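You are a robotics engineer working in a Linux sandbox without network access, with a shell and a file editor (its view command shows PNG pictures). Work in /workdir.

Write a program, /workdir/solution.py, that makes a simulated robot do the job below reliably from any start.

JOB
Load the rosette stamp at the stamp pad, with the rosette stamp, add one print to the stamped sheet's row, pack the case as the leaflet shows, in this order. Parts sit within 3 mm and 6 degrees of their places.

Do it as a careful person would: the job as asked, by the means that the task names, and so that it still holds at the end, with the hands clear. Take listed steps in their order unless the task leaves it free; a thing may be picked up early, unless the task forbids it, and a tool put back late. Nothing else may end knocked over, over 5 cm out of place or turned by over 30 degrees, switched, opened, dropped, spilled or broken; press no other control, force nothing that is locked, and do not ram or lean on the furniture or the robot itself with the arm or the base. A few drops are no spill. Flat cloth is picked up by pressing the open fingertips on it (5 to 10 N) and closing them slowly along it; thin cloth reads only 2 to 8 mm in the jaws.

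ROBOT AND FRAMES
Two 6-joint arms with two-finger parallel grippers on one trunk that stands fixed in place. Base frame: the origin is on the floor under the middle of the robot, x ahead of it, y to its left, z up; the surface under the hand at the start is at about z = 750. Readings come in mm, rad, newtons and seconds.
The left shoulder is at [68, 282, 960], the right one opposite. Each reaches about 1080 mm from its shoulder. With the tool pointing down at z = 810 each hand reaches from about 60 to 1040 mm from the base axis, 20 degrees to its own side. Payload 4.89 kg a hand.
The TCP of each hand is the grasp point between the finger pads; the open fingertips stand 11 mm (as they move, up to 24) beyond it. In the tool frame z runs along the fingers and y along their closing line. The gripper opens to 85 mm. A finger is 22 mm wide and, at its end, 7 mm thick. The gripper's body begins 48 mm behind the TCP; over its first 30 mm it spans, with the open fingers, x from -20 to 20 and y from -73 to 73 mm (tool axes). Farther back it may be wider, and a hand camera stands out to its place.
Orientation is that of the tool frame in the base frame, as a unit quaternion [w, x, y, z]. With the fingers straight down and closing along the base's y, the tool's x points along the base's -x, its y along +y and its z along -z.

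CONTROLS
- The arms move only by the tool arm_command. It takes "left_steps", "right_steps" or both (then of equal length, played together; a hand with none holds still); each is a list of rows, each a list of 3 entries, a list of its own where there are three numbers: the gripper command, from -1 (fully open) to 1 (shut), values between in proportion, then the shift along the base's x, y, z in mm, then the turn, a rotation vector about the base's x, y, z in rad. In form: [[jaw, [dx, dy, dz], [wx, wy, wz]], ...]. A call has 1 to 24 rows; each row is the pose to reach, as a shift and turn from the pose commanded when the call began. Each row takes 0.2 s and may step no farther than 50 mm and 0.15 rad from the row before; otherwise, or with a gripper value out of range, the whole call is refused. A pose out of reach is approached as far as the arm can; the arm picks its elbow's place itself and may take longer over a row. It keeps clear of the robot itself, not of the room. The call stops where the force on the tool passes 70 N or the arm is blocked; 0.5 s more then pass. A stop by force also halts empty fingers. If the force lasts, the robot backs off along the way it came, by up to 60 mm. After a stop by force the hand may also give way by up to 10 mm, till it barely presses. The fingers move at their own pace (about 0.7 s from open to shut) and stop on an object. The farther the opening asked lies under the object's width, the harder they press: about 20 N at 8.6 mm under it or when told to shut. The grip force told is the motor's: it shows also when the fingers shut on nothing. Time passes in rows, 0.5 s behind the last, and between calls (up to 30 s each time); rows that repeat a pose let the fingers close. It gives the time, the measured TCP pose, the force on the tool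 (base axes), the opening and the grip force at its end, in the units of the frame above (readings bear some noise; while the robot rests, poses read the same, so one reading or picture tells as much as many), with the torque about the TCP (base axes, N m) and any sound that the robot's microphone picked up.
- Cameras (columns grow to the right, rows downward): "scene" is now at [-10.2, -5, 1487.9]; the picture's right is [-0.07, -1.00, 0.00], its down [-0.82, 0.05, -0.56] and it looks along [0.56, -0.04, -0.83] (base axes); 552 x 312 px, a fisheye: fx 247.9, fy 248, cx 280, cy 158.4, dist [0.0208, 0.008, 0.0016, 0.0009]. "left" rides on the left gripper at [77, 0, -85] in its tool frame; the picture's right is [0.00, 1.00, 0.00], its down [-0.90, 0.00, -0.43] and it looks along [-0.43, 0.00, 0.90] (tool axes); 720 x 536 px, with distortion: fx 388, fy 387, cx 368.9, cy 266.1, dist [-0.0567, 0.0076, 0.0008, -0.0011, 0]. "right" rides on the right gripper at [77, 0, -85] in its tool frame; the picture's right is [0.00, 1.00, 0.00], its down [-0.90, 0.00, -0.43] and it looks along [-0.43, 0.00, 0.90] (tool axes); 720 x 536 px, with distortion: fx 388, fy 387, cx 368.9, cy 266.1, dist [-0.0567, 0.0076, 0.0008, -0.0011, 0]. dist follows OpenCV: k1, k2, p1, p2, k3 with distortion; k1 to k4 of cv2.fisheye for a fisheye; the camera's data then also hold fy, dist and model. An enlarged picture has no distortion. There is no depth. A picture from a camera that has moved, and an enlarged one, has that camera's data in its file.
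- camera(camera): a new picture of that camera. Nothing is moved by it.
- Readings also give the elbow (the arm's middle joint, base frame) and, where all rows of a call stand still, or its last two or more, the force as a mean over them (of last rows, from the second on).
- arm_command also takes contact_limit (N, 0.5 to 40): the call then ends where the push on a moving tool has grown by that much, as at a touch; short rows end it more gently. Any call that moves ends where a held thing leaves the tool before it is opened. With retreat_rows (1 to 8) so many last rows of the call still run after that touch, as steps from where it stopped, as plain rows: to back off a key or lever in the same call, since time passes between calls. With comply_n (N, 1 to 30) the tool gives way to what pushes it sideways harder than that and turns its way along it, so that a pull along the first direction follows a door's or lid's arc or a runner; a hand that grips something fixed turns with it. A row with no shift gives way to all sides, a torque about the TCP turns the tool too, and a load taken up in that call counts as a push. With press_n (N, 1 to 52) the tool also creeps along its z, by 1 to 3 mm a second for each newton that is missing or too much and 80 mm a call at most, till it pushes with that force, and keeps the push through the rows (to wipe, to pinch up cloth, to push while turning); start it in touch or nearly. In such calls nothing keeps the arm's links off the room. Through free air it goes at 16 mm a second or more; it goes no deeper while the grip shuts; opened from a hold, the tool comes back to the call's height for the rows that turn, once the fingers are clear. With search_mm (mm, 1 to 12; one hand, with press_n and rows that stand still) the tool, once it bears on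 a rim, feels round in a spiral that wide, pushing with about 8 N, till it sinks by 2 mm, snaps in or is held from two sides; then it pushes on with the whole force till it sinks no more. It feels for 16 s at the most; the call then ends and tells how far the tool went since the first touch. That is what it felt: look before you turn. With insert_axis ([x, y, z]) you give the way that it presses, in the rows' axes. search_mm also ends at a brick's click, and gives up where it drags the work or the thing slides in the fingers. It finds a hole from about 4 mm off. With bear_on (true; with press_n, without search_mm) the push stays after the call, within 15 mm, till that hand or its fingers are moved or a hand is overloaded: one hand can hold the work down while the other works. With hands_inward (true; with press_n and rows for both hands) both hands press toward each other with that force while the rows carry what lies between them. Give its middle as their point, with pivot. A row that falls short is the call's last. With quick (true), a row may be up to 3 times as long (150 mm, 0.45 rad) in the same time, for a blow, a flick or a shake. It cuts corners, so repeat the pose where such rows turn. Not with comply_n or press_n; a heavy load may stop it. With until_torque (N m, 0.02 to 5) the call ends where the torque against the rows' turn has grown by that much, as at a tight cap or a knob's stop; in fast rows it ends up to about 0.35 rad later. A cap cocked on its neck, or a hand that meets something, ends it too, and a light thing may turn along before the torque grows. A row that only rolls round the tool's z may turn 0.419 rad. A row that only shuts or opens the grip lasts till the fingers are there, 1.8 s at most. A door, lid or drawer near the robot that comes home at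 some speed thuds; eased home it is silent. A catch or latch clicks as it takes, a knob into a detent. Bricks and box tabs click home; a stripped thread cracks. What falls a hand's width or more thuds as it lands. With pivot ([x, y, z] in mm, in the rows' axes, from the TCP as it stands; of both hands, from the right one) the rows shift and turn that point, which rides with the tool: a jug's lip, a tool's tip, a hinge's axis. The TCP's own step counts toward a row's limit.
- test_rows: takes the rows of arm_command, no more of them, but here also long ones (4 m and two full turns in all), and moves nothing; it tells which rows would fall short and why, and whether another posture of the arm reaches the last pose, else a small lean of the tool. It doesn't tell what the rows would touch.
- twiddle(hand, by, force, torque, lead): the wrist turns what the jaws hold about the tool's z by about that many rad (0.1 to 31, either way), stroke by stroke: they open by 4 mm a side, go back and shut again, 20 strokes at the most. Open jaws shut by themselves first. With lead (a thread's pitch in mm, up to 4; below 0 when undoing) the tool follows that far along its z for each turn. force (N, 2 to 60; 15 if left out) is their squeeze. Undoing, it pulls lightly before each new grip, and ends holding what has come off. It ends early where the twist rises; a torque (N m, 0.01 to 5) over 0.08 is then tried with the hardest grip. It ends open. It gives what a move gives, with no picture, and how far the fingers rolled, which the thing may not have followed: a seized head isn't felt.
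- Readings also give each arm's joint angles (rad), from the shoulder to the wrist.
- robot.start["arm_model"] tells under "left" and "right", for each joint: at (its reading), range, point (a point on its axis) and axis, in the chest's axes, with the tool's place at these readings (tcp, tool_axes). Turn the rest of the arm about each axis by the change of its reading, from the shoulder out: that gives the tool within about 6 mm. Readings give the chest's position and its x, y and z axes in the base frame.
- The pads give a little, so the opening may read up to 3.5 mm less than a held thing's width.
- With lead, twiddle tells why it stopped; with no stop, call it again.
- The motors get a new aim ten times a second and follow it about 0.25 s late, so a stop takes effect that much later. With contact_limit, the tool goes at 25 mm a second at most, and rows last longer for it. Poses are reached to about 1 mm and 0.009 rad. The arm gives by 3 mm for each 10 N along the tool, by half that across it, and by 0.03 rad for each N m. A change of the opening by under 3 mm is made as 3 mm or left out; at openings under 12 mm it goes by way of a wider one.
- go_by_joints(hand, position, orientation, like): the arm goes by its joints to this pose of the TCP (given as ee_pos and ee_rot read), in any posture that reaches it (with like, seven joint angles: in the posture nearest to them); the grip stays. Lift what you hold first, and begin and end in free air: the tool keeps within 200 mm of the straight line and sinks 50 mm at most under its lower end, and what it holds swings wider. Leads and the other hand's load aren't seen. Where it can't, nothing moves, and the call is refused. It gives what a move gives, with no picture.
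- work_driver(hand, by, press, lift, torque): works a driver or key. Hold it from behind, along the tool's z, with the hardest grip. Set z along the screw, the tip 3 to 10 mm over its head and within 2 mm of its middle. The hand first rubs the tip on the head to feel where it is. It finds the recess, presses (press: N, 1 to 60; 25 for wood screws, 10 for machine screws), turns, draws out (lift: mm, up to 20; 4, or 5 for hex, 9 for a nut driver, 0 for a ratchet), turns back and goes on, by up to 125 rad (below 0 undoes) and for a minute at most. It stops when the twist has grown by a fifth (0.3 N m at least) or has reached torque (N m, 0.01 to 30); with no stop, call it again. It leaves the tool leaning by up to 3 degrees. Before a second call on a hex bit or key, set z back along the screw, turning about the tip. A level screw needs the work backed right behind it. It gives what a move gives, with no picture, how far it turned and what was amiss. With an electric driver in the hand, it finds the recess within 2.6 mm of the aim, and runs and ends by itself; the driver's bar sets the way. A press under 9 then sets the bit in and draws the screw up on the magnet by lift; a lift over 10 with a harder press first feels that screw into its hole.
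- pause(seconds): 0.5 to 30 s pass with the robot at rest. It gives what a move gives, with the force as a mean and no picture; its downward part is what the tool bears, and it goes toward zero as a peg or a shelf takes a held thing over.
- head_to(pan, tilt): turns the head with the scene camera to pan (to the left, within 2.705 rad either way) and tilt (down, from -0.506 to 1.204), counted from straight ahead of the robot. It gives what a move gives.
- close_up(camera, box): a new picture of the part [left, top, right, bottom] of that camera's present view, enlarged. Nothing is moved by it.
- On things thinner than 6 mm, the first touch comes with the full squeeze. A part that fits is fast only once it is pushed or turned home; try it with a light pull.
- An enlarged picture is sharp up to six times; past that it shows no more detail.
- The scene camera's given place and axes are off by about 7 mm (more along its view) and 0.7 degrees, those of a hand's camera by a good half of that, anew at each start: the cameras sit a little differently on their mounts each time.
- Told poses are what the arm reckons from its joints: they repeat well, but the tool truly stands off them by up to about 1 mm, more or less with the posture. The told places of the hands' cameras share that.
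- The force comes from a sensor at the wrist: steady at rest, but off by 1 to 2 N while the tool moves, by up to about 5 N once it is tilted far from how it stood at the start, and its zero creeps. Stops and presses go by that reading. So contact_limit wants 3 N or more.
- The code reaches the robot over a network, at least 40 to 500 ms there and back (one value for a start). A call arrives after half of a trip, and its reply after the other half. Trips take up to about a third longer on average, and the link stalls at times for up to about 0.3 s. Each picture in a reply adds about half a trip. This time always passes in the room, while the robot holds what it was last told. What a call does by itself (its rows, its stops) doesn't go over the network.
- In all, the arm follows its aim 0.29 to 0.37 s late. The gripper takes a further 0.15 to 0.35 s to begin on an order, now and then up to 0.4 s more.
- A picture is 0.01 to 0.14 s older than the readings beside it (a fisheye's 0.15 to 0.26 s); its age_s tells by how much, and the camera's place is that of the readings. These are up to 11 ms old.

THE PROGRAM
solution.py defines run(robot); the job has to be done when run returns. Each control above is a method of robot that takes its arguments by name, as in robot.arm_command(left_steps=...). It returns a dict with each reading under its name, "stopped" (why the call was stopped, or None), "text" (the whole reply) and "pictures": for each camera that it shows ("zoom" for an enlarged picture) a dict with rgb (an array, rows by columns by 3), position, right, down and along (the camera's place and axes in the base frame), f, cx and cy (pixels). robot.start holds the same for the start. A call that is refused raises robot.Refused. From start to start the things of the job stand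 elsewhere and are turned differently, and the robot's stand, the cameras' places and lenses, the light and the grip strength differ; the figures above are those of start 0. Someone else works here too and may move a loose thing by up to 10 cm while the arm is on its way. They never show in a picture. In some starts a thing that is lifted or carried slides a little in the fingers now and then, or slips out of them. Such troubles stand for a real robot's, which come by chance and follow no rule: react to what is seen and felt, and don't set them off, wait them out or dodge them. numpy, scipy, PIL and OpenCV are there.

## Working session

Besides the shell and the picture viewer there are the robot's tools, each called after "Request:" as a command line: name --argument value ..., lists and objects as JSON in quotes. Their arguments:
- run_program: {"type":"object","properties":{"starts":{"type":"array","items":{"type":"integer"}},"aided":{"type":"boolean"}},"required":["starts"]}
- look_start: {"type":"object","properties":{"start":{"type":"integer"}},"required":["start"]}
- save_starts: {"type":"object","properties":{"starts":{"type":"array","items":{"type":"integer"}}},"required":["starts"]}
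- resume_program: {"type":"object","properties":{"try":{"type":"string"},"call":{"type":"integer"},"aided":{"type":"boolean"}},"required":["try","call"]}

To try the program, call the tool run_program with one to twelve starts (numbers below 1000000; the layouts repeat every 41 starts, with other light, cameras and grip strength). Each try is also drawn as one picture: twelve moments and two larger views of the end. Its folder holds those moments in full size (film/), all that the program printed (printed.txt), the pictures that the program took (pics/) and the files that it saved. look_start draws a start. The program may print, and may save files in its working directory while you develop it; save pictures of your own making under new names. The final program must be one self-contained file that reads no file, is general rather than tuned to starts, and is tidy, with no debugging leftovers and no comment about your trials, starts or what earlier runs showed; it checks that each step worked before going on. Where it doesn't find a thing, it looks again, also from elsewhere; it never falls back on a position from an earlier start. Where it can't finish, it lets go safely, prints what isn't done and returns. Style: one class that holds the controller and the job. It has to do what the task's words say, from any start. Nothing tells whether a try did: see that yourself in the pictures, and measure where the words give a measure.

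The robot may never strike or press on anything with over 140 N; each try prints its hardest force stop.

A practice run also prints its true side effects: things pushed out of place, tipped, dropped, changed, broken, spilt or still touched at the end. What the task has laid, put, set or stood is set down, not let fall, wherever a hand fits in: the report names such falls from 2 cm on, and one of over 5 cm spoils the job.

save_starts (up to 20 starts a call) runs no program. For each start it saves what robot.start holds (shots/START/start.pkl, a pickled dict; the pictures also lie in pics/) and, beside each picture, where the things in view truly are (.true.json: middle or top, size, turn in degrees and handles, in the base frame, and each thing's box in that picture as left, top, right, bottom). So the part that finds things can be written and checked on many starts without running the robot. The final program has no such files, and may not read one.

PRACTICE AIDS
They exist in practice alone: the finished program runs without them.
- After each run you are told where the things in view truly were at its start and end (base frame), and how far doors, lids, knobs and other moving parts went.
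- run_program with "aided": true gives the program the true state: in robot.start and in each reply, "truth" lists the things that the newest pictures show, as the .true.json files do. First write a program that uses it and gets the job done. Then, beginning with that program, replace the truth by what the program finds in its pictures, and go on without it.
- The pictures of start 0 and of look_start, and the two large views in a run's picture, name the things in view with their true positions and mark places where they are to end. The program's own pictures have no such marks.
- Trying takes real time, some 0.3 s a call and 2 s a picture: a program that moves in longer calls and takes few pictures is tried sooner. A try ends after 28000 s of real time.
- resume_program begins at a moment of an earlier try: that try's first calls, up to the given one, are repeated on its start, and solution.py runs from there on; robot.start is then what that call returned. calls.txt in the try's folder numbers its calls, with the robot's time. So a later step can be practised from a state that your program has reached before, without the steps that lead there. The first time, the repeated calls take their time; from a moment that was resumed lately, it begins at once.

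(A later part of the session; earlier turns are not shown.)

```bash
cd /workdir; cat src/c_pictures.py src/d_controller.py
```

```text
# ---------------------------------------------------------------- pictures

def corrected(view, optics):
    """A view whose camera is shifted, turned and given another focal length by seven numbers."""
    camera, focal = view.told @ offset(optics[:6]), view.told_focal * (1 + optics[6])
    return Record(**{**vars(view), "camera": camera, "focal": focal})


def project(view, points):
    """The pixels at which points of the base frame show."""
    local = transform(inverse(view.camera), points)
    x, y = (local[..., k] / np.maximum(local[..., 2], 5.0) for k in (0, 1))
    k1, k2, p1, p2, k3 = view.distortion
    r2 = x * x + y * y
    radial = 1 + r2 * (k1 + r2 * (k2 + r2 * k3))
    bent = np.stack([x * radial + 2 * p1 * x * y + p2 * (r2 + 2 * x * x),
                     y * radial + 2 * p2 * x * y + p1 * (r2 + 2 * y * y)], axis=-1)
    return bent * view.focal + view.centre


def sample(image, pixels):
    pixels = np.clip(pixels, -100, 10000).astype(np.float32)
    return cv2.remap(image, pixels[..., 0], pixels[..., 1], cv2.INTER_LINEAR)


def tones(rgb):
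    """Log brightness and two log colour ratios, of which shadows change little but the first."""
    red, green, blue = np.moveaxis(np.log(np.asarray(rgb, np.float32) + 3), -1, 0)
    return np.stack([(red + green + blue) / 3, red - green, blue - green], axis=-1)


def white_balance(view):
    """The gains that make the grey gripper in a picture look grey."""
    grey = view.rgb[cv2.erode(1 - view.clear, np.ones((21, 21))) > 0].mean(axis=0)
    return grey.mean() / grey


def rectify(view, plane, half, grain):
    """The picture laid on a square of a plane's x and y, and where it shows that plane."""
    steps = np.arange(-round(half / grain), round(half / grain) + 1) * grain
    x, y = np.meshgrid(steps, steps)
    pixels = project(view, transform(plane, np.dstack([x, y, 0 * x])))
    shrink = grain * view.focal[0] / np.linalg.norm(view.camera[:3, 3] - plane[:3, 3])
    image = cv2.GaussianBlur(view.rgb, (0, 0), max(0.3, 0.4 * shrink))
    return sample(image, pixels), sample(view.clear, pixels) > 0.99


def peaks(score, count, spacing):
    """The highest separate peaks of a square map, as (score, cells from its middle, index)."""
    score, middle, found = score.copy(), (len(score) - 1) / 2, []
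    for _ in range(count):
        row, column = np.unravel_index(np.argmax(score), score.shape)
        found.append((score[row, column], np.array([column - middle, row - middle]), (row, column)))
        cv2.circle(score, (int(column), int(row)), int(spacing), -1.0, -1)
    return found


def match(image, pattern, mask, angles):
    """For each place of a square pattern in the image, its best correlation over the angles, and that angle."""
    middle = (len(pattern) - 1) // 2
    best, best_angle = -1.0, 0.0
    for angle in angles:
        turn = cv2.getRotationMatrix2D((middle, middle), -np.degrees(angle), 1.0)
        template, counted = (cv2.warpAffine(layer, turn, mask.shape, borderMode=cv2.BORDER_REPLICATE)
                             for layer in (pattern, mask))
        score = cv2.matchTemplate(image, template, cv2.TM_CCOEFF_NORMED, mask=(counted > 0.5).astype(np.uint8))
        score[~(np.abs(score) <= 1)] = 0
        best, best_angle = np.maximum(best, score), np.where(score > best, angle, best_angle)
    return best, best_angle


def painted(layers, half, grain, ground):
    """A square picture of layers of (outlines, colour) on a plain ground."""
    middle = round(half / grain)
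    side = 2 * middle + 1
    fine = np.full((4 * side, 4 * side, np.size(ground)), ground, np.float32)
    for outlines, colour in layers:
        for outline in outlines:
            corners = np.round(((outline / grain + middle) * 4 + 1.5) * 16).astype(np.int32)
            cv2.fillPoly(fine, [corners], np.ravel(colour).astype(float).tolist(), cv2.LINE_8, 4)
    return cv2.resize(fine, (side, side), interpolation=cv2.INTER_AREA)


def label_places(view, plane, radius):
    """Poses on a plane, within a radius of its origin, at which a label's ring shows, the nearest first."""
    grain = 0.2
    brightness = tones(rectify(view, plane, radius + 5.4, grain)[0])[..., 0]
    lines = cv2.morphologyEx(brightness, cv2.MORPH_BLACKHAT, cv2.getStructuringElement(cv2.MORPH_ELLIPSE, (7, 7)))
    ring = painted([([circle(LABEL)], 1), ([circle(0.872 * LABEL)], 0)], 5.4, grain, 0)
    mask = painted([([circle(5.4)], 1), ([circle(3.3)], 0)], 5.4, grain, 0)
    score = match(cv2.GaussianBlur(lines, (0, 0), 1.2), cv2.GaussianBlur(ring, (0, 0), 1.2), mask, [0.0])[0]
    places = [cells * grain for value, cells, _ in peaks(score, 3, 8 / grain) if value > 0.4]
    return [plane @ pose(*place) for place in sorted(places, key=np.linalg.norm)]


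def read_emblem(view, label, name):
    """How well a stamp's emblem matches the picture at a label, and the label's pose turned the least to suit it."""
    def details(image):
        return cv2.GaussianBlur(image, (0, 0), 1.2) - cv2.GaussianBlur(image, (0, 0), 4.0)

    grain, half = LABEL / 40, 180 // FOLDS[name]
    darkness = -tones(rectify(view, label, 1.3 * LABEL, grain)[0])[..., 0]
    pattern, disc = (painted(layers, 1.2, 1 / 40, 0) for layers in (emblem(name), [([circle(1)], 1)]))
    score, angle = match(details(darkness), details(pattern), disc, np.radians(np.arange(-half, half)))
    best, cells, index = peaks(score, 1, 1)[0]
    return best, label @ pose(*(cells * grain), 0, angle[index])


def likeness(image, colour):
    """For each pixel, from 0 to 1, how near its hue is to a colour's; deep shadows do not count."""
    seen = tones(image)
    return np.exp(-np.sum((seen - tones(colour))[..., 1:] ** 2, axis=-1) / 0.06) * np.clip(seen[..., 0] - 2.7, 0, 1)


def sketch_places(view, model, middle, radius):
    """Poses near the middle at which the picture resembles a thing's sketch, the best first."""
    grain, balance = 3.0, np.float32([1, 2, 2])
    image, shown = rectify(view, pose(*middle[:2], DESK + 0.6 * model.height), radius + model.radius + 3 * grain, grain)
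    if not shown.any():
        return []
    image = tones(image) * balance
    image[~shown] = np.median(image[shown], axis=0)
    layers = [([outline], colour) for outline, colour in model.sketch]
    pattern = tones(painted(layers, model.radius + 3 * grain, grain, DESK_COLOUR)) * balance
    mask = cv2.dilate(painted([([model.sketch[0][0]], 1)], model.radius + 3 * grain, grain, 0), np.ones((7, 7)))
    score, angle = match(image, pattern, mask, turns(72))
    return [pose(*(middle[:2] + cells * grain), DESK, angle[index])
            for value, cells, index in peaks(score, 2, 12) if value > 0.2]


def colour_places(view, colour, middle, radius, height=14):
    """Poses near the middle at which the picture has a stamp-sized patch of a colour, the best first."""
    grain = 1.5
    image, shown = rectify(view, pose(*middle[:2], DESK + height), radius, grain)
    inner, outer = (painted([([circle(size)], 1)], 30, grain, 0) for size in (12, 28))
    outer -= painted([([circle(20)], 1)], 30, grain, 0)
    score = cv2.filter2D(likeness(image, colour) * shown, -1, inner / inner.sum() - 1.5 * outer / outer.sum())
    return [pose(*(middle[:2] + cells * grain), DESK) for value, cells, _ in peaks(score, 6, 14) if value > 0.15]


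def model_edges(view, model, where, screens):
    """The points of a thing's outline and marks that should show, their directions and colour steps."""
    eye = transform(inverse(where), view.camera[:3, 3])
    groups = []
    for parts, step in model.bodies:
        for part in parts:
            pixels = project(view, transform(where, part.corners)).astype(np.float32)
            points, directions = along(part.corners[cv2.convexHull(pixels, False, True, False)[:, 0]], model.spacing)
            outward = np.cross(points - eye, directions)
            beside = points + 0.15 * outward / np.linalg.norm(outward, axis=1, keepdims=True)
            shown = ~np.any([pierces(other, eye, beside, 0.0, end=9.0) for other in parts], axis=0)
            groups.append((points[shown], directions[shown], np.tile(step, (shown.sum(), 1))))
    for printed in model.marks:
        points, directions = along(printed.loop, 0.7 * model.spacing)
        shown = np.ones(len(points), bool)
        if printed.window is not None:
            at_deck = points + (eye - points) * (DECK - points[:, 2:]) / (eye[2] - points[:, 2:])
            window = printed.window.astype(np.float32)
            shown = np.array([cv2.pointPolygonTest(window, tuple(point[:2]), False) > 0 for point in at_deck])
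        groups.append((points[shown], directions[shown], np.tile(printed.step, (shown.sum(), 1))))
    points, directions, steps = (np.vstack(column) for column in zip(*groups))
    shown = sample(view.clear, project(view, transform(where, points))[None])[0] > 0.99
    for screen, place in screens:
        local = inverse(place) @ where
        for part in screen.parts:
            shown &= ~pierces(part, transform(local, eye), transform(local, points), 0.3)
    return points[shown], directions[shown], steps[shown]


def seen_edges(view, model, where, screens, reach):
    """For each model edge point, the likeliest edge of the picture within reach of it."""
    points, directions, steps = model_edges(view, model, where, screens)
    if len(points) < 12:
        return None
    pixels = project(view, transform(where, points))
    tangents = project(view, transform(where, points + 0.1 * directions)) - pixels
    tangents /= np.linalg.norm(tangents, axis=1, keepdims=True)
    inward = np.c_[tangents[:, 1], -tangents[:, 0]]
    scale = view.focal[0] / np.linalg.norm(view.camera[:3, 3] - where[:3, 3])
    span = max(reach * scale, 2.0)
    places = np.linspace(-1.5, 1.5, 49) * span
    blur = max(0.7, span / 8)
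    image = cv2.GaussianBlur(view.rgb, (0, 0), 0.7 * blur)
    across = pixels[:, None] + places[:, None] * inward[:, None]
    profile = sum(sample(image, across + k * 2 * blur * tangents[:, None]) for k in (-1, 0, 1)) / 3
    cell = places[1] - places[0]
    slope = gaussian_filter1d(profile, 0.7 * blur / cell, axis=1, order=1) * blur / cell
    strength = np.where(steps.any(axis=1)[:, None], np.einsum("nsk,nk->ns", slope, steps),
                        np.linalg.norm(slope, axis=2))
    before, here, after = strength[:, :-2], strength[:, 1:-1], strength[:, 2:]
    merit = np.where((here >= before) & (here > after), here, 0) * np.exp(-(places[1:-1] / span) ** 2)
    best = np.arange(len(points)), merit.argmax(axis=1)
    shift = 0.5 * (before - after)[best] / np.minimum((before - 2 * here + after)[best], -1e-6)
    found = pixels + (places[1:-1][best[1]] + cell * np.clip(shift, -1, 1))[:, None] * inward
    contrast = merit[best] / (profile.mean(axis=(1, 2)) + 15)
    return Record(view=view, points=points, directions=directions, found=found, inward=inward, scale=scale,
                  weight=np.clip(contrast / 0.03 - 0.3, 0, 1))


def misfit(edges, view, where):
    """How far, in mm, the edges seen lie from those of the thing at a pose."""
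    return np.sum((project(view, transform(where, edges.points)) - edges.found) * edges.inward, axis=1) / edges.scale


def solve(errors, weight, start, spread, tolerance):
    """Robust least squares over parameters that are expected within their spread of zero."""
    values = np.array(start, float)
    free = np.flatnonzero(spread)
    for _ in range(5):
        error = errors(values)
        slopes = np.array([errors(values + 0.01 * spread * (np.arange(len(values)) == k)) - error
                           for k in free]).T / 0.01
        trust = weight / (1 + (error / tolerance) ** 2) ** 2 / (3 * tolerance) ** 2
        normal = slopes.T @ (slopes * trust[:, None]) + np.eye(len(free))
        values[free] -= spread[free] * np.linalg.solve(normal, slopes.T @ (trust * error) + values[free] / spread[free])
    return values


def fit_shape(view, model, guess, spread, scopes, screens=(), frame=None):
    """Fit a shape to the edges within ever smaller scopes of it. It may shift and turn in the frame (else its
    own) by about the spread. Gives its pose and the share of its edges that the picture bears out,
    which counts as none if only those that run one way are."""
    frame = guess if frame is None else frame
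    inner = inverse(frame) @ guess
    values, edges = np.zeros(6), None
    for scope in scopes:
        edges = seen_edges(view, model, frame @ offset(values) @ inner, screens, scope)
        if edges is None:
            return guess, 0.0
        values = solve(lambda v: misfit(edges, view, frame @ offset(v) @ inner), edges.weight,
                       values, spread, max(scope / 2, 0.7 / edges.scale))
    where = frame @ offset(values) @ inner
    borne_out = edges.weight * (np.abs(misfit(edges, view, where)) < max(0.4, 1.0 / edges.scale))
    expected, crosswise = (np.linalg.eigvalsh(edges.directions.T * share @ edges.directions)[1]
                           for share in (1.0, borne_out))
    return where, np.mean(borne_out) if crosswise > min(4, 0.3 * expected - 1) else 0.0


# ---------------------------------------------------------------- the controller and the job

# How far a fit expects a thing to be shifted along and turned about x, y and z.
STANDING = np.array([5, 5, 0.7, 0.002, 0.002, 0.1])
ASKEW = np.array([5, 5, 5, 0.1, 0.1, 0.1])
ROUGHLY = np.array([15, 15, 15, 0.01, 0.01, 0.3])
IN_JAWS = np.array([2, 1, 2, 0.01, 0.05, 0.02])
SHIFTED = np.array([5, 5, 10, 0, 0, 0])
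TIPPED = np.array([0, 0, 0, 0.1, 0.1, 0])
GOOD_FIT = {**dict.fromkeys(SHAPES, 0.65), "hood": 0.5}
OVERVIEW, WORK_WIDTH = 390, 960
PAPER_GAP = 1.2
TRIES = 8


class Setback(Exception):
    """A step has not worked, and may be tried again."""


class StampJob:
    """Controls both arms and their cameras, and does the job."""

    def __init__(self, robot):
        self.robot = robot
        self.state = dict(robot.start)
        self.jaws = dict.fromkeys(SIDE, JAWS)
        self.held = dict.fromkeys(SIDE)
        self.optics = {hand: np.zeros(7) for hand in SIDE}
        self.gains = dict.fromkeys(SIDE, 1.0)
        self.lens = {hand: self.as_view(hand, robot.start["pictures"][hand]) for hand in SIDE}
        self.gains = {hand: white_balance(self.lens[hand]) for hand in SIDE}
        self.resting = dict.fromkeys(SIDE, False)
        self.at = {}
        self.packed = set()
        self.misses = []
        self.print_place = None
        self.pressed = False
        self.steps_done = 0

    # ------------------------------------------------------------ moving

    def tool(self, hand):
        w, x, y, z = self.state[f"{hand}_ee_rot"]
        matrix = pose(*self.state[f"{hand}_ee_pos"])
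        matrix[:3, :3] = Rotation.from_quat([x, y, z, w]).as_matrix()
        return matrix

    def free_hands(self):
        return [hand for hand in SIDE if not self.held[hand]]

    def opening(self, hand):
        return self.state[f"{hand}_opening"]

    def lift_force(self, hand):
        return self.state[f"{hand}_ft_force"][2]

    def play(self, hand, poses, **options):
        """Send poses as rows; false if the arm was stopped on the way or fell short."""
        origin = self.tool(hand)
        jaw = 1 - 2 * self.jaws[hand] / JAWS
        for first in range(0, len(poses), 24):
            part = poses[first:first + 24]
            rows = [[jaw, (step[:3, 3] - origin[:3, 3]).tolist(),
                     Rotation.from_matrix(step[:3, :3] @ origin[:3, :3].T).as_rotvec().tolist()] for step in part]
            self.state.update(self.robot.arm_command(**{f"{hand}_steps": rows}, **options))
            self.check_holds()
            if self.state["stopped"] or np.linalg.norm((self.tool(hand) - part[-1])[:3, 3]) > 12:
                return False
            origin = part[-1]
        return True

    def check_holds(self):
        """Notice when a held thing has left the fingers."""
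        for hand, load in self.held.items():
            if load and self.opening(hand) < load.model.width - 4:
                self.held[hand] = None
                self.at[load.name] = levelled(self.tool(hand) @ load.pose, DESK)
                raise Setback(f"the {load.name} slipped out of the fingers")

    def line(self, hand, start, end, stride):
        """Poses on a straight line, turning the way round that the wrist allows."""
        def numbers(tool):
            yaw, pitch, roll = Rotation.from_matrix((tool @ DOWNWARD)[:3, :3]).as_euler("ZYX")
            bearing = posture(hand, tool)[0]
            return np.r_[tool[:3, 3], bearing + wrap(yaw - bearing), pitch, roll]

        first = numbers(start)
        change = numbers(end) - first
        count = int(max(np.linalg.norm(change[:3]) / stride, np.linalg.norm(change[3:]) / 0.11)) + 1
        return [pose(*(first + change * (k + 1) / count)) @ DOWNWARD for k in range(count)]

    def path(self, hand, waypoints, stride):
        poses = [self.tool(hand)]
        for waypoint in waypoints:
            poses += self.line(hand, poses[-1], waypoint, stride)
        return poses[1:]

    def move(self, hand, *waypoints, stride=40.0):
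        """Move through free air."""
        self.play(hand, self.path(hand, waypoints, stride))
        if self.state["stopped"]:
            raise Setback(f"the {hand} arm was stopped: {self.state['stopped']}")

    def feel(self, hand, *waypoints, stride, limit):
        """Move until the tool touches something; true if it did not get to the end."""
        return not self.play(hand, self.path(hand, waypoints, stride), contact_limit=limit)

    def set_jaws(self, hand, opening):
        self.jaws[hand] = opening
        self.play(hand, [self.tool(hand)])

    def travel(self, hand, target, height=TRAVEL_HEIGHT):
        """Go to a pose at no less than a height on the way, with the other hand out of the way."""
        self.rest("left" if hand == "right" else "right")
        self.resting[hand] = False
        self.cross(hand, target, height)

    def cross(self, hand, target, height):
        up, over = (raised(end, max(0.0, height - end[2, 3])) for end in (self.tool(hand), target))
        self.move(hand, up, up, over, over, target, stride=30.0 if self.held[hand] else 45.0)

    def rest(self, hand):
        if not self.resting[hand]:
            self.jaws[hand] = JAWS
            self.cross(hand, hand_pose(*RESTS[hand]), TRAVEL_HEIGHT)
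            self.resting[hand] = True

    # ------------------------------------------------------------ looking

    def as_view(self, hand, picture):
        """A picture with its camera, and a mask of the part that the gripper leaves clear."""
        tool = self.tool(hand)
        told = pose(*transform(tool, CAMERA_PLACE))
        axes = np.array([picture[axis] for axis in ("right", "down", "along")]).T
        told[:3, :3] = Rotation.from_matrix(axes).as_matrix()
        view = corrected(Record(rgb=picture["rgb"].astype(np.float32) * self.gains[hand], tool=tool, told=told,
                                told_focal=np.array([picture["f"], picture.get("fy", picture["f"])]),
                                centre=np.array([picture["cx"], picture["cy"]]),
                                distortion=picture.get("dist", np.zeros(5))), self.optics[hand])
        view.clear = np.zeros(view.rgb.shape[:2], np.float32)
        view.clear[4:-4, 4:-4] = 1
        for part in gripper(self.opening(hand)):
            hull = cv2.convexHull(np.clip(project(view, transform(tool, part.corners)), -9000, 9000).astype(np.int32))
            cv2.fillConvexPoly(view.clear, hull, 0)
            cv2.polylines(view.clear, [hull], True, 0, int(view.focal[0] / 55))
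        return view

    def look(self, hand):
        self.state.update(self.robot.camera(camera=hand))
        return self.as_view(hand, self.state["pictures"][hand])

    def look_close(self, hand, point, radius):
        """An enlarged picture of what lies within a radius of a point."""
        lens = corrected(self.lens[hand], self.optics[hand])
        lens.camera = self.tool(hand) @ inverse(lens.tool) @ lens.camera
        size = np.array(lens.rgb.shape[1::-1])
        reach = radius * lens.focal[1] / np.linalg.norm(point - lens.camera[:3, 3])
        half = size / size[1] * np.clip(reach, 44, size[1] / 2)
        middle = np.clip(project(lens, point), half, size - half)
        self.state.update(self.robot.close_up(camera=hand, box=[int(k) for k in np.r_[middle - half, middle + half]]))
        return self.as_view(hand, self.state["pictures"]["zoom"])

    def look_at(self, hand, name, where):
        """A picture of a thing, enlarged unless the thing is big."""
        model = SHAPES[name]
        if model.radius > 100:
            return self.look(hand)
        return self.look_close(hand, transform(where, [0, 0, model.height / 2]), max(model.radius + 8, 34))

    def face(self, hand, point, distance, turn=0.0, lean=-0.1):
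        """Bring the camera over a point, tipped toward the shoulder as far as reach and room demand."""
        bearing = posture(hand, hand_pose(*point))[0]
        tool = hand_pose(0, 0, 0, bearing + turn, lean)
        tool[:3, 3] = -tool[:3, :3] @ (distance * SIGHT + CAMERA_PLACE)
        for tip in np.arange(0, 1.0, 0.05):
            target = pose(*point, bearing, -tip) @ pose(yaw=-bearing) @ tool
            room = clearance(transform(target, hand_points(JAWS)), self.obstacles(None))
            if posture(hand, target)[1] < EASY_STRETCH and room > 15:
                break
        self.travel(hand, target)

    def others(self, name):
        """All things but one, standing or held, as (shape, pose)."""
        things = [(SHAPES[other], where) for other, where in self.at.items() if other != name]
        return things + [(load.model, self.tool(hand) @ load.pose)
                         for hand, load in self.held.items() if load and load.name != name]

    def fit(self, view, name, guess, spread, reach, frame=None):
        """Fit a thing's shape to a picture in which other things hide parts of it. The case counts as
        a little lower, so that what barely stands out of it is not taken as hidden."""
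        screens = [(model, raised(where, -2.0 * (model is SHAPES["case"]))) for model, where in self.others(name)
                   if model is not SHAPES[name] or apart(where, guess) > 20]
        return fit_shape(view, SHAPES[name], guess, spread, np.geomspace(reach, 0.6, 5), screens, frame)

    def best_fit(self, view, name, starts, spread, reaches, frame=None):
        """The best of the fits from several starts; a later one has to be clearly better."""
        best = starts[0], 0.0
        for start, reach in product(starts, reaches):
            where, quality = self.fit(view, name, start, spread, reach, frame)
            if quality > best[1] + 0.04:
                best = where, quality
            if best[1] > GOOD_FIT[name] + 0.26:
                break
        return best

    def calibrate(self, hand):
        """Work out how a hand's camera sits on its mount, from views of the case from several sides."""
        self.glimpse(hand, "case")
        case, views = levelled(self.at["case"], DESK), []
        for turn, lean in ((-1.1, 0.0), (0.0, 0.45), (1.1, 0.0)):
            self.face(hand, case[:3, 3], 240, turn, lean)
            views.append(self.look(hand))

        def errors(values):
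            return np.concatenate([misfit(seen, corrected(seen.view, values[:7]), case @ offset(values[7:]))
                                   for seen in edges])

        values, spread = np.zeros(13), np.array([5, 5, 7, 0.01, 0.01, 0.01, 0.01, 10, 10, 0.3, 0, 0, 0.05])
        for scope in np.geomspace(10, 1.2, 7):
            edges = [seen_edges(corrected(view, values[:7]), SHAPES["case"], case @ offset(values[7:]),
                                self.others("case"), scope) for view in views]
            if None in edges:
                raise Setback("the case is out of sight")
            weight = np.concatenate([seen.weight for seen in edges])
            values = solve(errors, weight, values, spread, scope / 2)
        borne_out = weight * (np.abs(errors(values)) < 0.6)
        if min(map(np.mean, np.split(borne_out, np.cumsum([len(seen.weight) for seen in edges[:-1]])))) < 0.7:
            raise Setback("the views of the case do not agree")
        self.optics[hand], self.at["case"] = values[:7], case @ offset(values[7:])
```

```bash
cd /workdir; cat src/e_finding.py src/f_handling.py
```

```text
    # ------------------------------------------------------------ finding things

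    def note(self, name, where):
        """Record a thing's pose; what is packed goes along with the case."""
        for other in self.packed if name == "case" else ():
            self.at[other] = where @ inverse(self.at["case"]) @ self.at[other]
        self.at[name] = where

    def footings(self, name, where):
        """The heights at which a thing may stand at a place."""
        if name in PLACES and clearance(level(where[None, :2, 3], DESK + 2), [(SHAPES["case"], self.at["case"])]) < 0:
            return [DESK + PLACES[name][2, 3], DESK + DECK]
        return [DESK + 2, DESK] if name == "lid" else [DESK]

    def measure(self, view, name, guess):
        """A thing's pose near a guess, level on its footing unless the picture says otherwise, and its fit."""
        fits = [(*self.fit(view, name, levelled(guess, z), STANDING, 7), z) for z in self.footings(name, guess)]
        where, quality, _ = max(fits, key=lambda found: found[1] - 0.1 * abs(found[0][2, 3] - found[2]))
        if quality < 0.93 and name not in ("case", "sheet"):
            axes = [(0, 0), *polar([0.13] * 4), *polar([0.28] * 8), *polar([0.45] * 8)]
            starts = [raised(start, max(0.0, DESK - transform(start, SHAPES[name].corners)[:, 2].min()))
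                      for start in tipped(where, where @ pose(z=12), axes)]
            askew, gain = self.best_fit(view, name, starts, ASKEW, [7])
            if gain > quality + (0.2 if name == "hood" or tilt(askew) < 0.06 else 0.06):
                return askew, gain
        return where, quality

    def measure_stamp(self, view, name, guess, radius):
        """A stamp's pose, if it shows within a radius of a guess: its label tells its place, its outline its tilt."""
        def outline_fit(label):
            return self.fit(view, name, label @ inverse(TOP), TIPPED, 2.0, label)

        for label in label_places(view, guess @ TOP, radius):
            where, quality = None, 0.5
            for start in tipped(label, label, [(0, 0), *polar([0.2] * 6)]):
                fitted, share = outline_fit(fit_shape(view, PLAIN_RING, start, SHIFTED, (1.0, 0.7, 0.5))[0])
                if share > quality + 0.05:
                    where, quality = fitted, share
                if quality > 0.93:
                    break
            if where is not None:
                score, label = read_emblem(view, fit_shape(view, PLAIN_RING, where @ TOP, SHIFTED, (0.7, 0.5))[0], name)
                if score > 0.85:
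                    exact = fit_shape(view, LABELS[name], label, SHIFTED + TIPPED, (0.4, 0.3, 0.2))[0]
                    return outline_fit(pose(*(exact - label)[:3, 3]) @ label)[0]
        return None

    def standing_stamp(self, view, name, guess, radius):
        """Measure a stamp that is not held and record its pose; false if it does not show near the guess."""
        where = self.measure_stamp(view, name, guess, radius)
        if where is not None:
            top = where @ TOP
            self.note(name, where if tilt(where) > 0.1 else levelled(top, top[2, 3] - STAMP_HEIGHT))
        return where is not None

    def lying_stamp(self, view, name, guess):
        """Measure a stamp that lies on its side and record its pose; false if none shows near the guess."""
        for middle in colour_places(view, COLOURS[name], guess[:3, 3], 40)[:1]:
            starts = [middle @ pose(z=z, yaw=turn) @ LYING for z, turn in product((0, DECK, HOOD_ROOF), turns(16))]
            where, quality = self.best_fit(view, name, starts, ASKEW, [5], raised(middle, 10))
            if quality > 0.8 and toppled(where):
                self.note(name, where)
                return True
        return False

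    def still_there(self, view, name):
        """Measure a thing anew near its known pose; false if it is no longer there."""
        known = self.at[name]
        if name in WELLS and not toppled(known):
            return self.standing_stamp(view, name, known, 4)
        flat = tilt(known) < 0.04
        if flat:
            known = levelled(known, min(self.footings(name, known), key=lambda z: abs(z - known[2, 3])))
        where, quality = self.best_fit(view, name, [known], STANDING if flat else ASKEW, (2.5, 4))
        if quality > GOOD_FIT[name] and apart(where, known) < 4:
            self.note(name, where)
            return True
        return False

    def confirm(self, hand, name):
        """Look at a thing from where the hand is; false if it is no longer where it was."""
        return self.still_there(self.look_at(hand, name, self.at[name]), name)

    def search(self, hand, name):
        """Yield guesses at a thing's pose, each with its picture: round where it was last seen, round its
        part of the desk, and on all sides of that. No place is offered more than twice."""
        points = [self.at[name][:2, 3]] if name in self.at else []
        points += list(np.array([(0, 0), (0, 200), (-200, 0), (0, -200)]) + ZONES[name])
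        offered = []
        if not self.held[hand]:
            self.jaws[hand] = JAWS
        for number, (x, y) in enumerate(points):
            point = np.array([x, y, DESK])
            self.face(hand, point, OVERVIEW, 0.6 * (number % 2))
            view = self.look(hand)
            for guess in self.guesses(view, name, point):
                if sum(apart(guess, other) < 25 for other in offered) < 2:
                    offered.append(guess)
                    yield view, guess

    def glimpse(self, hand, name):
        """Get a big thing's rough pose, for which the camera need not be calibrated."""
        for view, guess in self.search(hand, name):
            where, quality = self.fit(view, name, guess, ROUGHLY, 8)
            if quality > 0.6:
                return self.note(name, where)
        raise Setback(f"the {name} is nowhere to be seen")

    def find(self, hand, name):
        """Look for a thing, from elsewhere too, until its pose is known; gives the picture that shows it."""
        examine = self.examine_stamp if name in COLOURS else self.examine
        known = [(None, self.at[name])] if name in self.at else []
        for (_, guess), turn in zip(chain(known, self.search(hand, name)), cycle((0.0, -0.5, 0.5))):
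            view = examine(hand, name, guess, turn)
            if view:
                return view
        raise Setback(f"the {name} is nowhere to be seen")

    def guesses(self, view, name, point):
        """The likeliest poses of a thing in a wide picture of what lies round a point."""
        if name in COLOURS:
            places = colour_places(view, COLOURS[name], point, 260)
            places.sort(key=lambda where: clearance(raised(where, 6)[None, :3, 3], self.others(name)) < 6)
        elif name == "hood":
            knobs = colour_places(view, WOOD, point, 260, height=50)[:3]
            places = [where for knob in knobs for where in sketch_places(view, SHAPES[name], knob[:3, 3], 3)[:1]]
        else:
            places = sketch_places(view, SHAPES[name], point, 200)
        return [where for where in places if not self.off_limits(view, where)][:3]

    def off_limits(self, view, where):
        """Whether what shows at a place is on or behind the leaflet, or far aside among the desk's other tools."""
        if "leaflet" not in self.at:
            return False
        eye, point = transform(inverse(self.at["leaflet"]), [view.camera[:3, 3], raised(where, 14)[:3, 3]])
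        return (abs(where[1, 3] - self.at["sheet"][1, 3]) > WORK_WIDTH / 2 or point[1] > 130
                or pierces(SHAPES["leaflet"].parts[0], eye, point[None], 0.0)[0])

    def examine(self, hand, name, guess, turn):
        """Measure a box-like thing from close by; gives the picture if it is near the guess."""
        middle = np.r_[guess[:2, 3], DESK + 10]
        across = wrap(heading(guess) + np.pi / 2 - posture(hand, hand_pose(*middle))[0], np.pi)
        distance = OVERVIEW if name == "sheet" else 150 + 0.8 * SHAPES[name].radius
        self.face(hand, middle, distance, np.clip(across, -0.8, 0.8) + turn, -0.26 if name == "hood" else -0.1)
        view = self.look_at(hand, name, guess)
        starts = [guess]
        if name in ("pad", "lid"):
            starts.append(guess @ pose(y=-6 * (name == "lid"), yaw=np.pi))
            if name in self.at:
                starts = [max(starts, key=lambda start: np.cos(heading(start) - heading(self.at[name])))]
        where, quality = max((self.measure(view, name, start) for start in starts), key=lambda found: found[1])
        if quality > GOOD_FIT[name]:
            self.note(name, where)
            return view
        return None

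    def examine_stamp(self, hand, name, guess, turn):
        """Measure and read the stamp near a guess from close by; gives the picture if it is the one asked for."""
        self.face(hand, np.r_[guess[:2, 3], DESK + 4], 185, turn)
        view = self.look_at(hand, name, levelled(guess, DESK + 4))
        twins = sorted((other for other in WELLS if COLOURS[other] == COLOURS[name]), key=lambda other: other != name)
        for height, twin in product((4, 19, 34), twins):
            if self.standing_stamp(view, twin, levelled(guess, DESK + height), 20):
                return view if twin == name else None
        return view if self.lying_stamp(view, name, guess) else None

    def note_stamps(self, hand, names):
        """Note roughly where some stamps stand, so that the fingers keep clear of them."""
        point = np.r_[ZONES[names[0]], DESK]
        self.face(hand, point, OVERVIEW)
        view = self.look(hand)
        for name in names:
            for where in self.guesses(view, name, point)[:1]:
                self.at[name] = where

    def free_spot(self, hand, radius):
        """The middle of a bare patch of desk in front of the sheet, where both hands reach."""
        wanted = transform(self.at["sheet"], [-30, -235, 0])
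        self.face(hand, wanted, 340)
        grain = 4.0
        image, shown = rectify(self.look(hand), pose(*wanted), 240, grain)
        contrast = tones(image) - np.median(tones(image)[shown], axis=0)
        bare = shown & (contrast[..., 0] < 0.55) & (np.linalg.norm(contrast[..., 1:], axis=-1) < 0.3)
        bare = cv2.copyMakeBorder(cv2.medianBlur(bare.astype(np.uint8), 3)[1:-1, 1:-1], *[1] * 4, cv2.BORDER_CONSTANT)
        room = cv2.distanceTransform(bare, cv2.DIST_L2, 5) * grain
        spots = np.argwhere(room > radius)[:, ::-1] * grain - 240 + wanted[:2]
        for x, y in sorted(spots, key=lambda spot: np.linalg.norm(spot - wanted[:2])):
            if clearance(level(circle(radius - 20, x, y), DESK + 5), self.others(None)) >= 20:
                return pose(x, y, DESK)
        raise Setback("there is no free spot on the desk")

    def prints(self, hand, place):
        """The middles of the prints that show near a place on the sheet, in the sheet's frame."""
        centre, grain = self.at["sheet"] @ place, 0.5
        image, shown = rectify(self.look_close(hand, centre[:3, 3], 58), centre, 75, grain)
        outline = transform(inverse(place), level(rectangle(207, 294), 0))[:, :2]
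        paper = shown & (painted([([outline], 1)], 75, grain, 0) > 0.99)
        if not paper.any():
            return []
        ink = tones(image)[..., 2]
        ink = np.where(paper, ink - np.median(ink[paper]), 0)
        pattern = painted([([circle(PRINT)], 1), ([circle(0.65 * PRINT)], 0.3)], PRINT + 3, grain, 0)
        score = match(ink, pattern, np.ones_like(pattern), [0.0])[0]
        depth = cv2.matchTemplate(ink, (pattern - pattern.mean()) / pattern.var() / pattern.size, cv2.TM_CCORR)
        score[depth < 0.02] = 0
        return [transform(place, [*(cells * grain), 0])[:2] for value, cells, _ in peaks(score, 8, 30) if value > 0.5]

    # ------------------------------------------------------------ handling things

    def obstacles(self, name, later=False):
        """What the hand and a thing have to keep clear of, now or once the earlier parts are packed."""
        things = [(SHAPES[other], where) for other, where in self.at.items() if other not in (name, "sheet")]
        if later and name in WELLS:
            things += [(SHAPES["lid"], self.at["case"] @ PLACES["lid"])]
        return things + [(TABLE, np.eye(4))]

    def strain(self, hand, tool, opening, obstacles):
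        """How awkward a tool pose is; infinite if the arm cannot take it or the hand hits something."""
        _, stretch, roll = posture(hand, tool)
        stretch = max(stretch, posture(hand, raised(tool, 50))[1])
        if stretch > FULL_STRETCH or abs(roll) > WRIST_ROLL:
            return np.inf
        room = clearance(transform(tool, hand_points(opening)), obstacles)
        if room < 0.5:
            return np.inf
        return max(0.0, stretch - EASY_STRETCH) / 12 + max(0.0, 5 - room) / 3 + 0.15 * roll ** 2

    def best_place(self, hand, name, grip, base, places, later=False):
        """Of the places on a base, the least awkward one for a grip, with its strain."""
        opening, obstacles = SHAPES[name].width + 9, self.obstacles(name, later)
        frame = self.at[base] if base else np.eye(4)
        return min(((self.strain(hand, frame @ place @ grip, opening, obstacles), place) for place in places),
                   key=lambda option: option[0])

    def distrust(self, hand, tool):
        """A cost for a grip with the fingers where they have missed before, and for a hand posed as it was then."""
        return sum(2 * (apart(tool, missed) < 15 and abs(tool[:3, 1] @ missed[:3, 1]) > 0.9)
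                   + (apart(tool, missed) < 60 and other == hand and np.trace(tool[:3, :3].T @ missed[:3, :3]) > 2.7)
                   for other, missed in self.misses)

    def choose_grip(self, name, stations):
        """The least awkward free hand and grip for taking a thing and bringing it to each station,
        a (base, places) pair."""
        best, choice = np.inf, None
        for grip, hand in product(sorted(SHAPES[name].grips, key=lambda grip: grip[2, 2]), self.free_hands()):
            cost = (4 * (np.pi - tilt(grip)) + 1.5 * (name == "pad" and abs(grip[0, 3]) > 15)
                    + self.resting[hand] + self.distrust(hand, self.at[name] @ grip))
            for base, places in [(name, [np.eye(4)])] + stations:
                if cost < best:
                    cost += self.best_place(hand, name, grip, base, places, later=base == "case")[0]
            if cost < best:
                best, choice = cost, (hand, grip)
        return choice

    def pick(self, hand, name, grip):
        model = SHAPES[name]
        self.jaws[hand] = model.width + 9
        self.travel(hand, raised(self.at[name] @ grip, 50))
        unmoved = self.confirm(hand, name)
        target = self.at[name] @ grip
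        if not unmoved:
            self.misses.append((hand, target))
            raise Setback(f"the {name} is not where it was seen")
        blocked = self.feel(hand, raised(target, 25), target, stride=5, limit=7)
        if not blocked:
            self.set_jaws(hand, 0.0)
        if blocked or abs(self.opening(hand) - model.width) > 3.5:
            self.misses.append((hand, target))
            self.set_jaws(hand, model.width + 9)
            self.move(hand, raised(self.tool(hand), 50))
            raise Setback(f"the fingers did not {'get down to' if blocked else 'close on'} the {name}")
        origin = self.at.pop(name)
        self.held[hand] = Record(name=name, model=model, origin=origin, pose=inverse(self.tool(hand)) @ origin)
        self.packed.discard(name)
        lifted = self.tool(hand)
        self.move(hand, raised(lifted, 8), raised(lifted, 16), raised(lifted, 34), stride=6)

    def carry(self, hand, where):
        """Bring the held thing over a pose, as low as is safe on the way."""
        load = self.held[hand]
        target = where @ inverse(load.pose)
        points = np.vstack([hand_points(round(load.model.width)), transform(load.pose, load.model.skin)])
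        obstacles = self.obstacles(load.name)
        for height in (42, 52, 68, 90):
            ends = [raised(end, DESK + height - (end @ load.pose)[2, 3]) for end in (self.tool(hand), target)]
            if all(clearance(transform(step, points), obstacles) > 7 for step in self.line(hand, *ends, 12.0)):
                break
        self.travel(hand, raised(target, DESK + 42 - where[2, 3]), ends[1][2, 3])

    def inspect_hold(self, hand):
        """Measure how the held thing sits in the fingers: by its label if that can be read, else by its outline."""
        load, tool = self.held[hand], self.tool(hand)
        guess, stamp = tool @ load.pose, load.name in WELLS
        view = self.look_at(hand, load.name, guess)
        readings = (self.measure_stamp(view, load.name, raised(guess, -slide), 12) for slide in (0, 4, 8) if stamp)
        where = next((reading for reading in readings if reading is not None), None)
        if where is None:
            pads = tool @ pose(z=15)
            starts = tipped(guess, pads, [(0, pitch) for pitch in (0, -0.12, 0.12, -0.24, 0.24)])
            if load.name == "hood":
                starts += [guess @ pose(y=slide, yaw=twist)
                           for slide, twist in product((0, -7, 7), (0, -0.08, 0.08, -0.16, 0.16))][1:]
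            where, quality = self.best_fit(view, load.name, starts, 2 * IN_JAWS, (1.5, 4, 8), pads)
            if quality < (0.85 if stamp else 0.55):
                self.put_back(hand)
                raise Setback(f"the {load.name} cannot be made out in the fingers")
        load.pose = inverse(tool) @ where

    def hover(self, hand, base, places):
        """Hold the thing over a place on a base; gives the tool pose at which it would stand there."""
        load = self.held[hand]
        for _ in range(TRIES):
            strain, place = self.best_place(hand, load.name, inverse(load.pose), base, places)
            if strain == np.inf:
                self.put_back(hand)
                raise Setback(f"the {load.name} cannot be brought to its place in this grip")
            self.carry(hand, self.at[base] @ place if base else place)
            if base is None:
                load.origin = place
            if base is None or self.confirm(hand, base):
                self.inspect_hold(hand)
                return (self.at[base] @ place if base else place) @ inverse(load.pose)
            self.find(hand, base)
        raise Setback(f"the {base} does not stay where it was seen")

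    def put(self, hand, base, places):
        """Set the held thing down at one of the places on a base. A stamp is let go just short of touching,
        so that it leaves no mark; anything else once it is felt to stand there. A thing that catches on a
        rim is tried a little to each side."""
        load = self.held[hand]
        entry, end = (7, 1.0) if load.name in WELLS else (13, -2.5)
        for aside in ([], polar([0.9] * 4), polar([1.3] * 6)):
            seat = self.hover(hand, base, places)
            self.move(hand, raised(seat, entry + 12), raised(seat, entry + 1), stride=6)
            for x, y in [(0, 0), *aside]:
                aim = pose(x, y) @ seat
                self.feel(hand, raised(aim, entry), raised(aim, end), stride=1.05, limit=4)
                if self.tool(hand)[2, 3] - seat[2, 3] < 2.7:
                    return self.let_go(hand)
                self.move(hand, raised(aim, entry + 1), stride=3)
        self.put_back(hand)
        raise Setback(f"the {load.name} does not go into its place")

    def put_back(self, hand):
        """Set the held thing down by feel where it was taken from, or on the free spot it was brought to."""
        load = self.held[hand]
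        self.carry(hand, load.origin)
        self.feel(hand, raised(load.origin, -8) @ inverse(load.pose), stride=2, limit=4)
        self.let_go(hand)

    def let_go(self, hand):
        load, self.held[hand] = self.held[hand], None
        self.at[load.name] = self.tool(hand) @ load.pose
        self.set_jaws(hand, load.model.width + 9)
        tool = self.tool(hand)
        self.move(hand, raised(tool, 10), raised(tool, 25), raised(tool, 60), stride=12)

    def press(self, hand, seat, force=10.0):
        """Press straight down for a moment, from over the tool pose at which the touch is expected."""
        self.move(hand, raised(seat, 14), raised(seat, 3), stride=6)
        unloaded, reached = self.lift_force(hand), 0.0
        self.feel(hand, raised(seat, -1.5), stride=1.0, limit=force)
        for _ in range(6):
            reached = self.lift_force(hand) - unloaded
            if reached > force - 1 or abs(self.tool(hand)[2, 3] - seat[2, 3]) > 2.8:
                break
            self.move(hand, raised(self.tool(hand), -min(GIVE * (force - reached), 2.5)), stride=1.0)
        self.play(hand, [self.tool(hand)] * 3)
        miss = abs(self.tool(hand)[2, 3] - seat[2, 3])
        self.move(hand, raised(self.tool(hand), 12), raised(self.tool(hand), 36), stride=4)
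        if reached < 0.7 * force or miss > 2.8:
            raise Setback("the stamp could not be pressed down")
```

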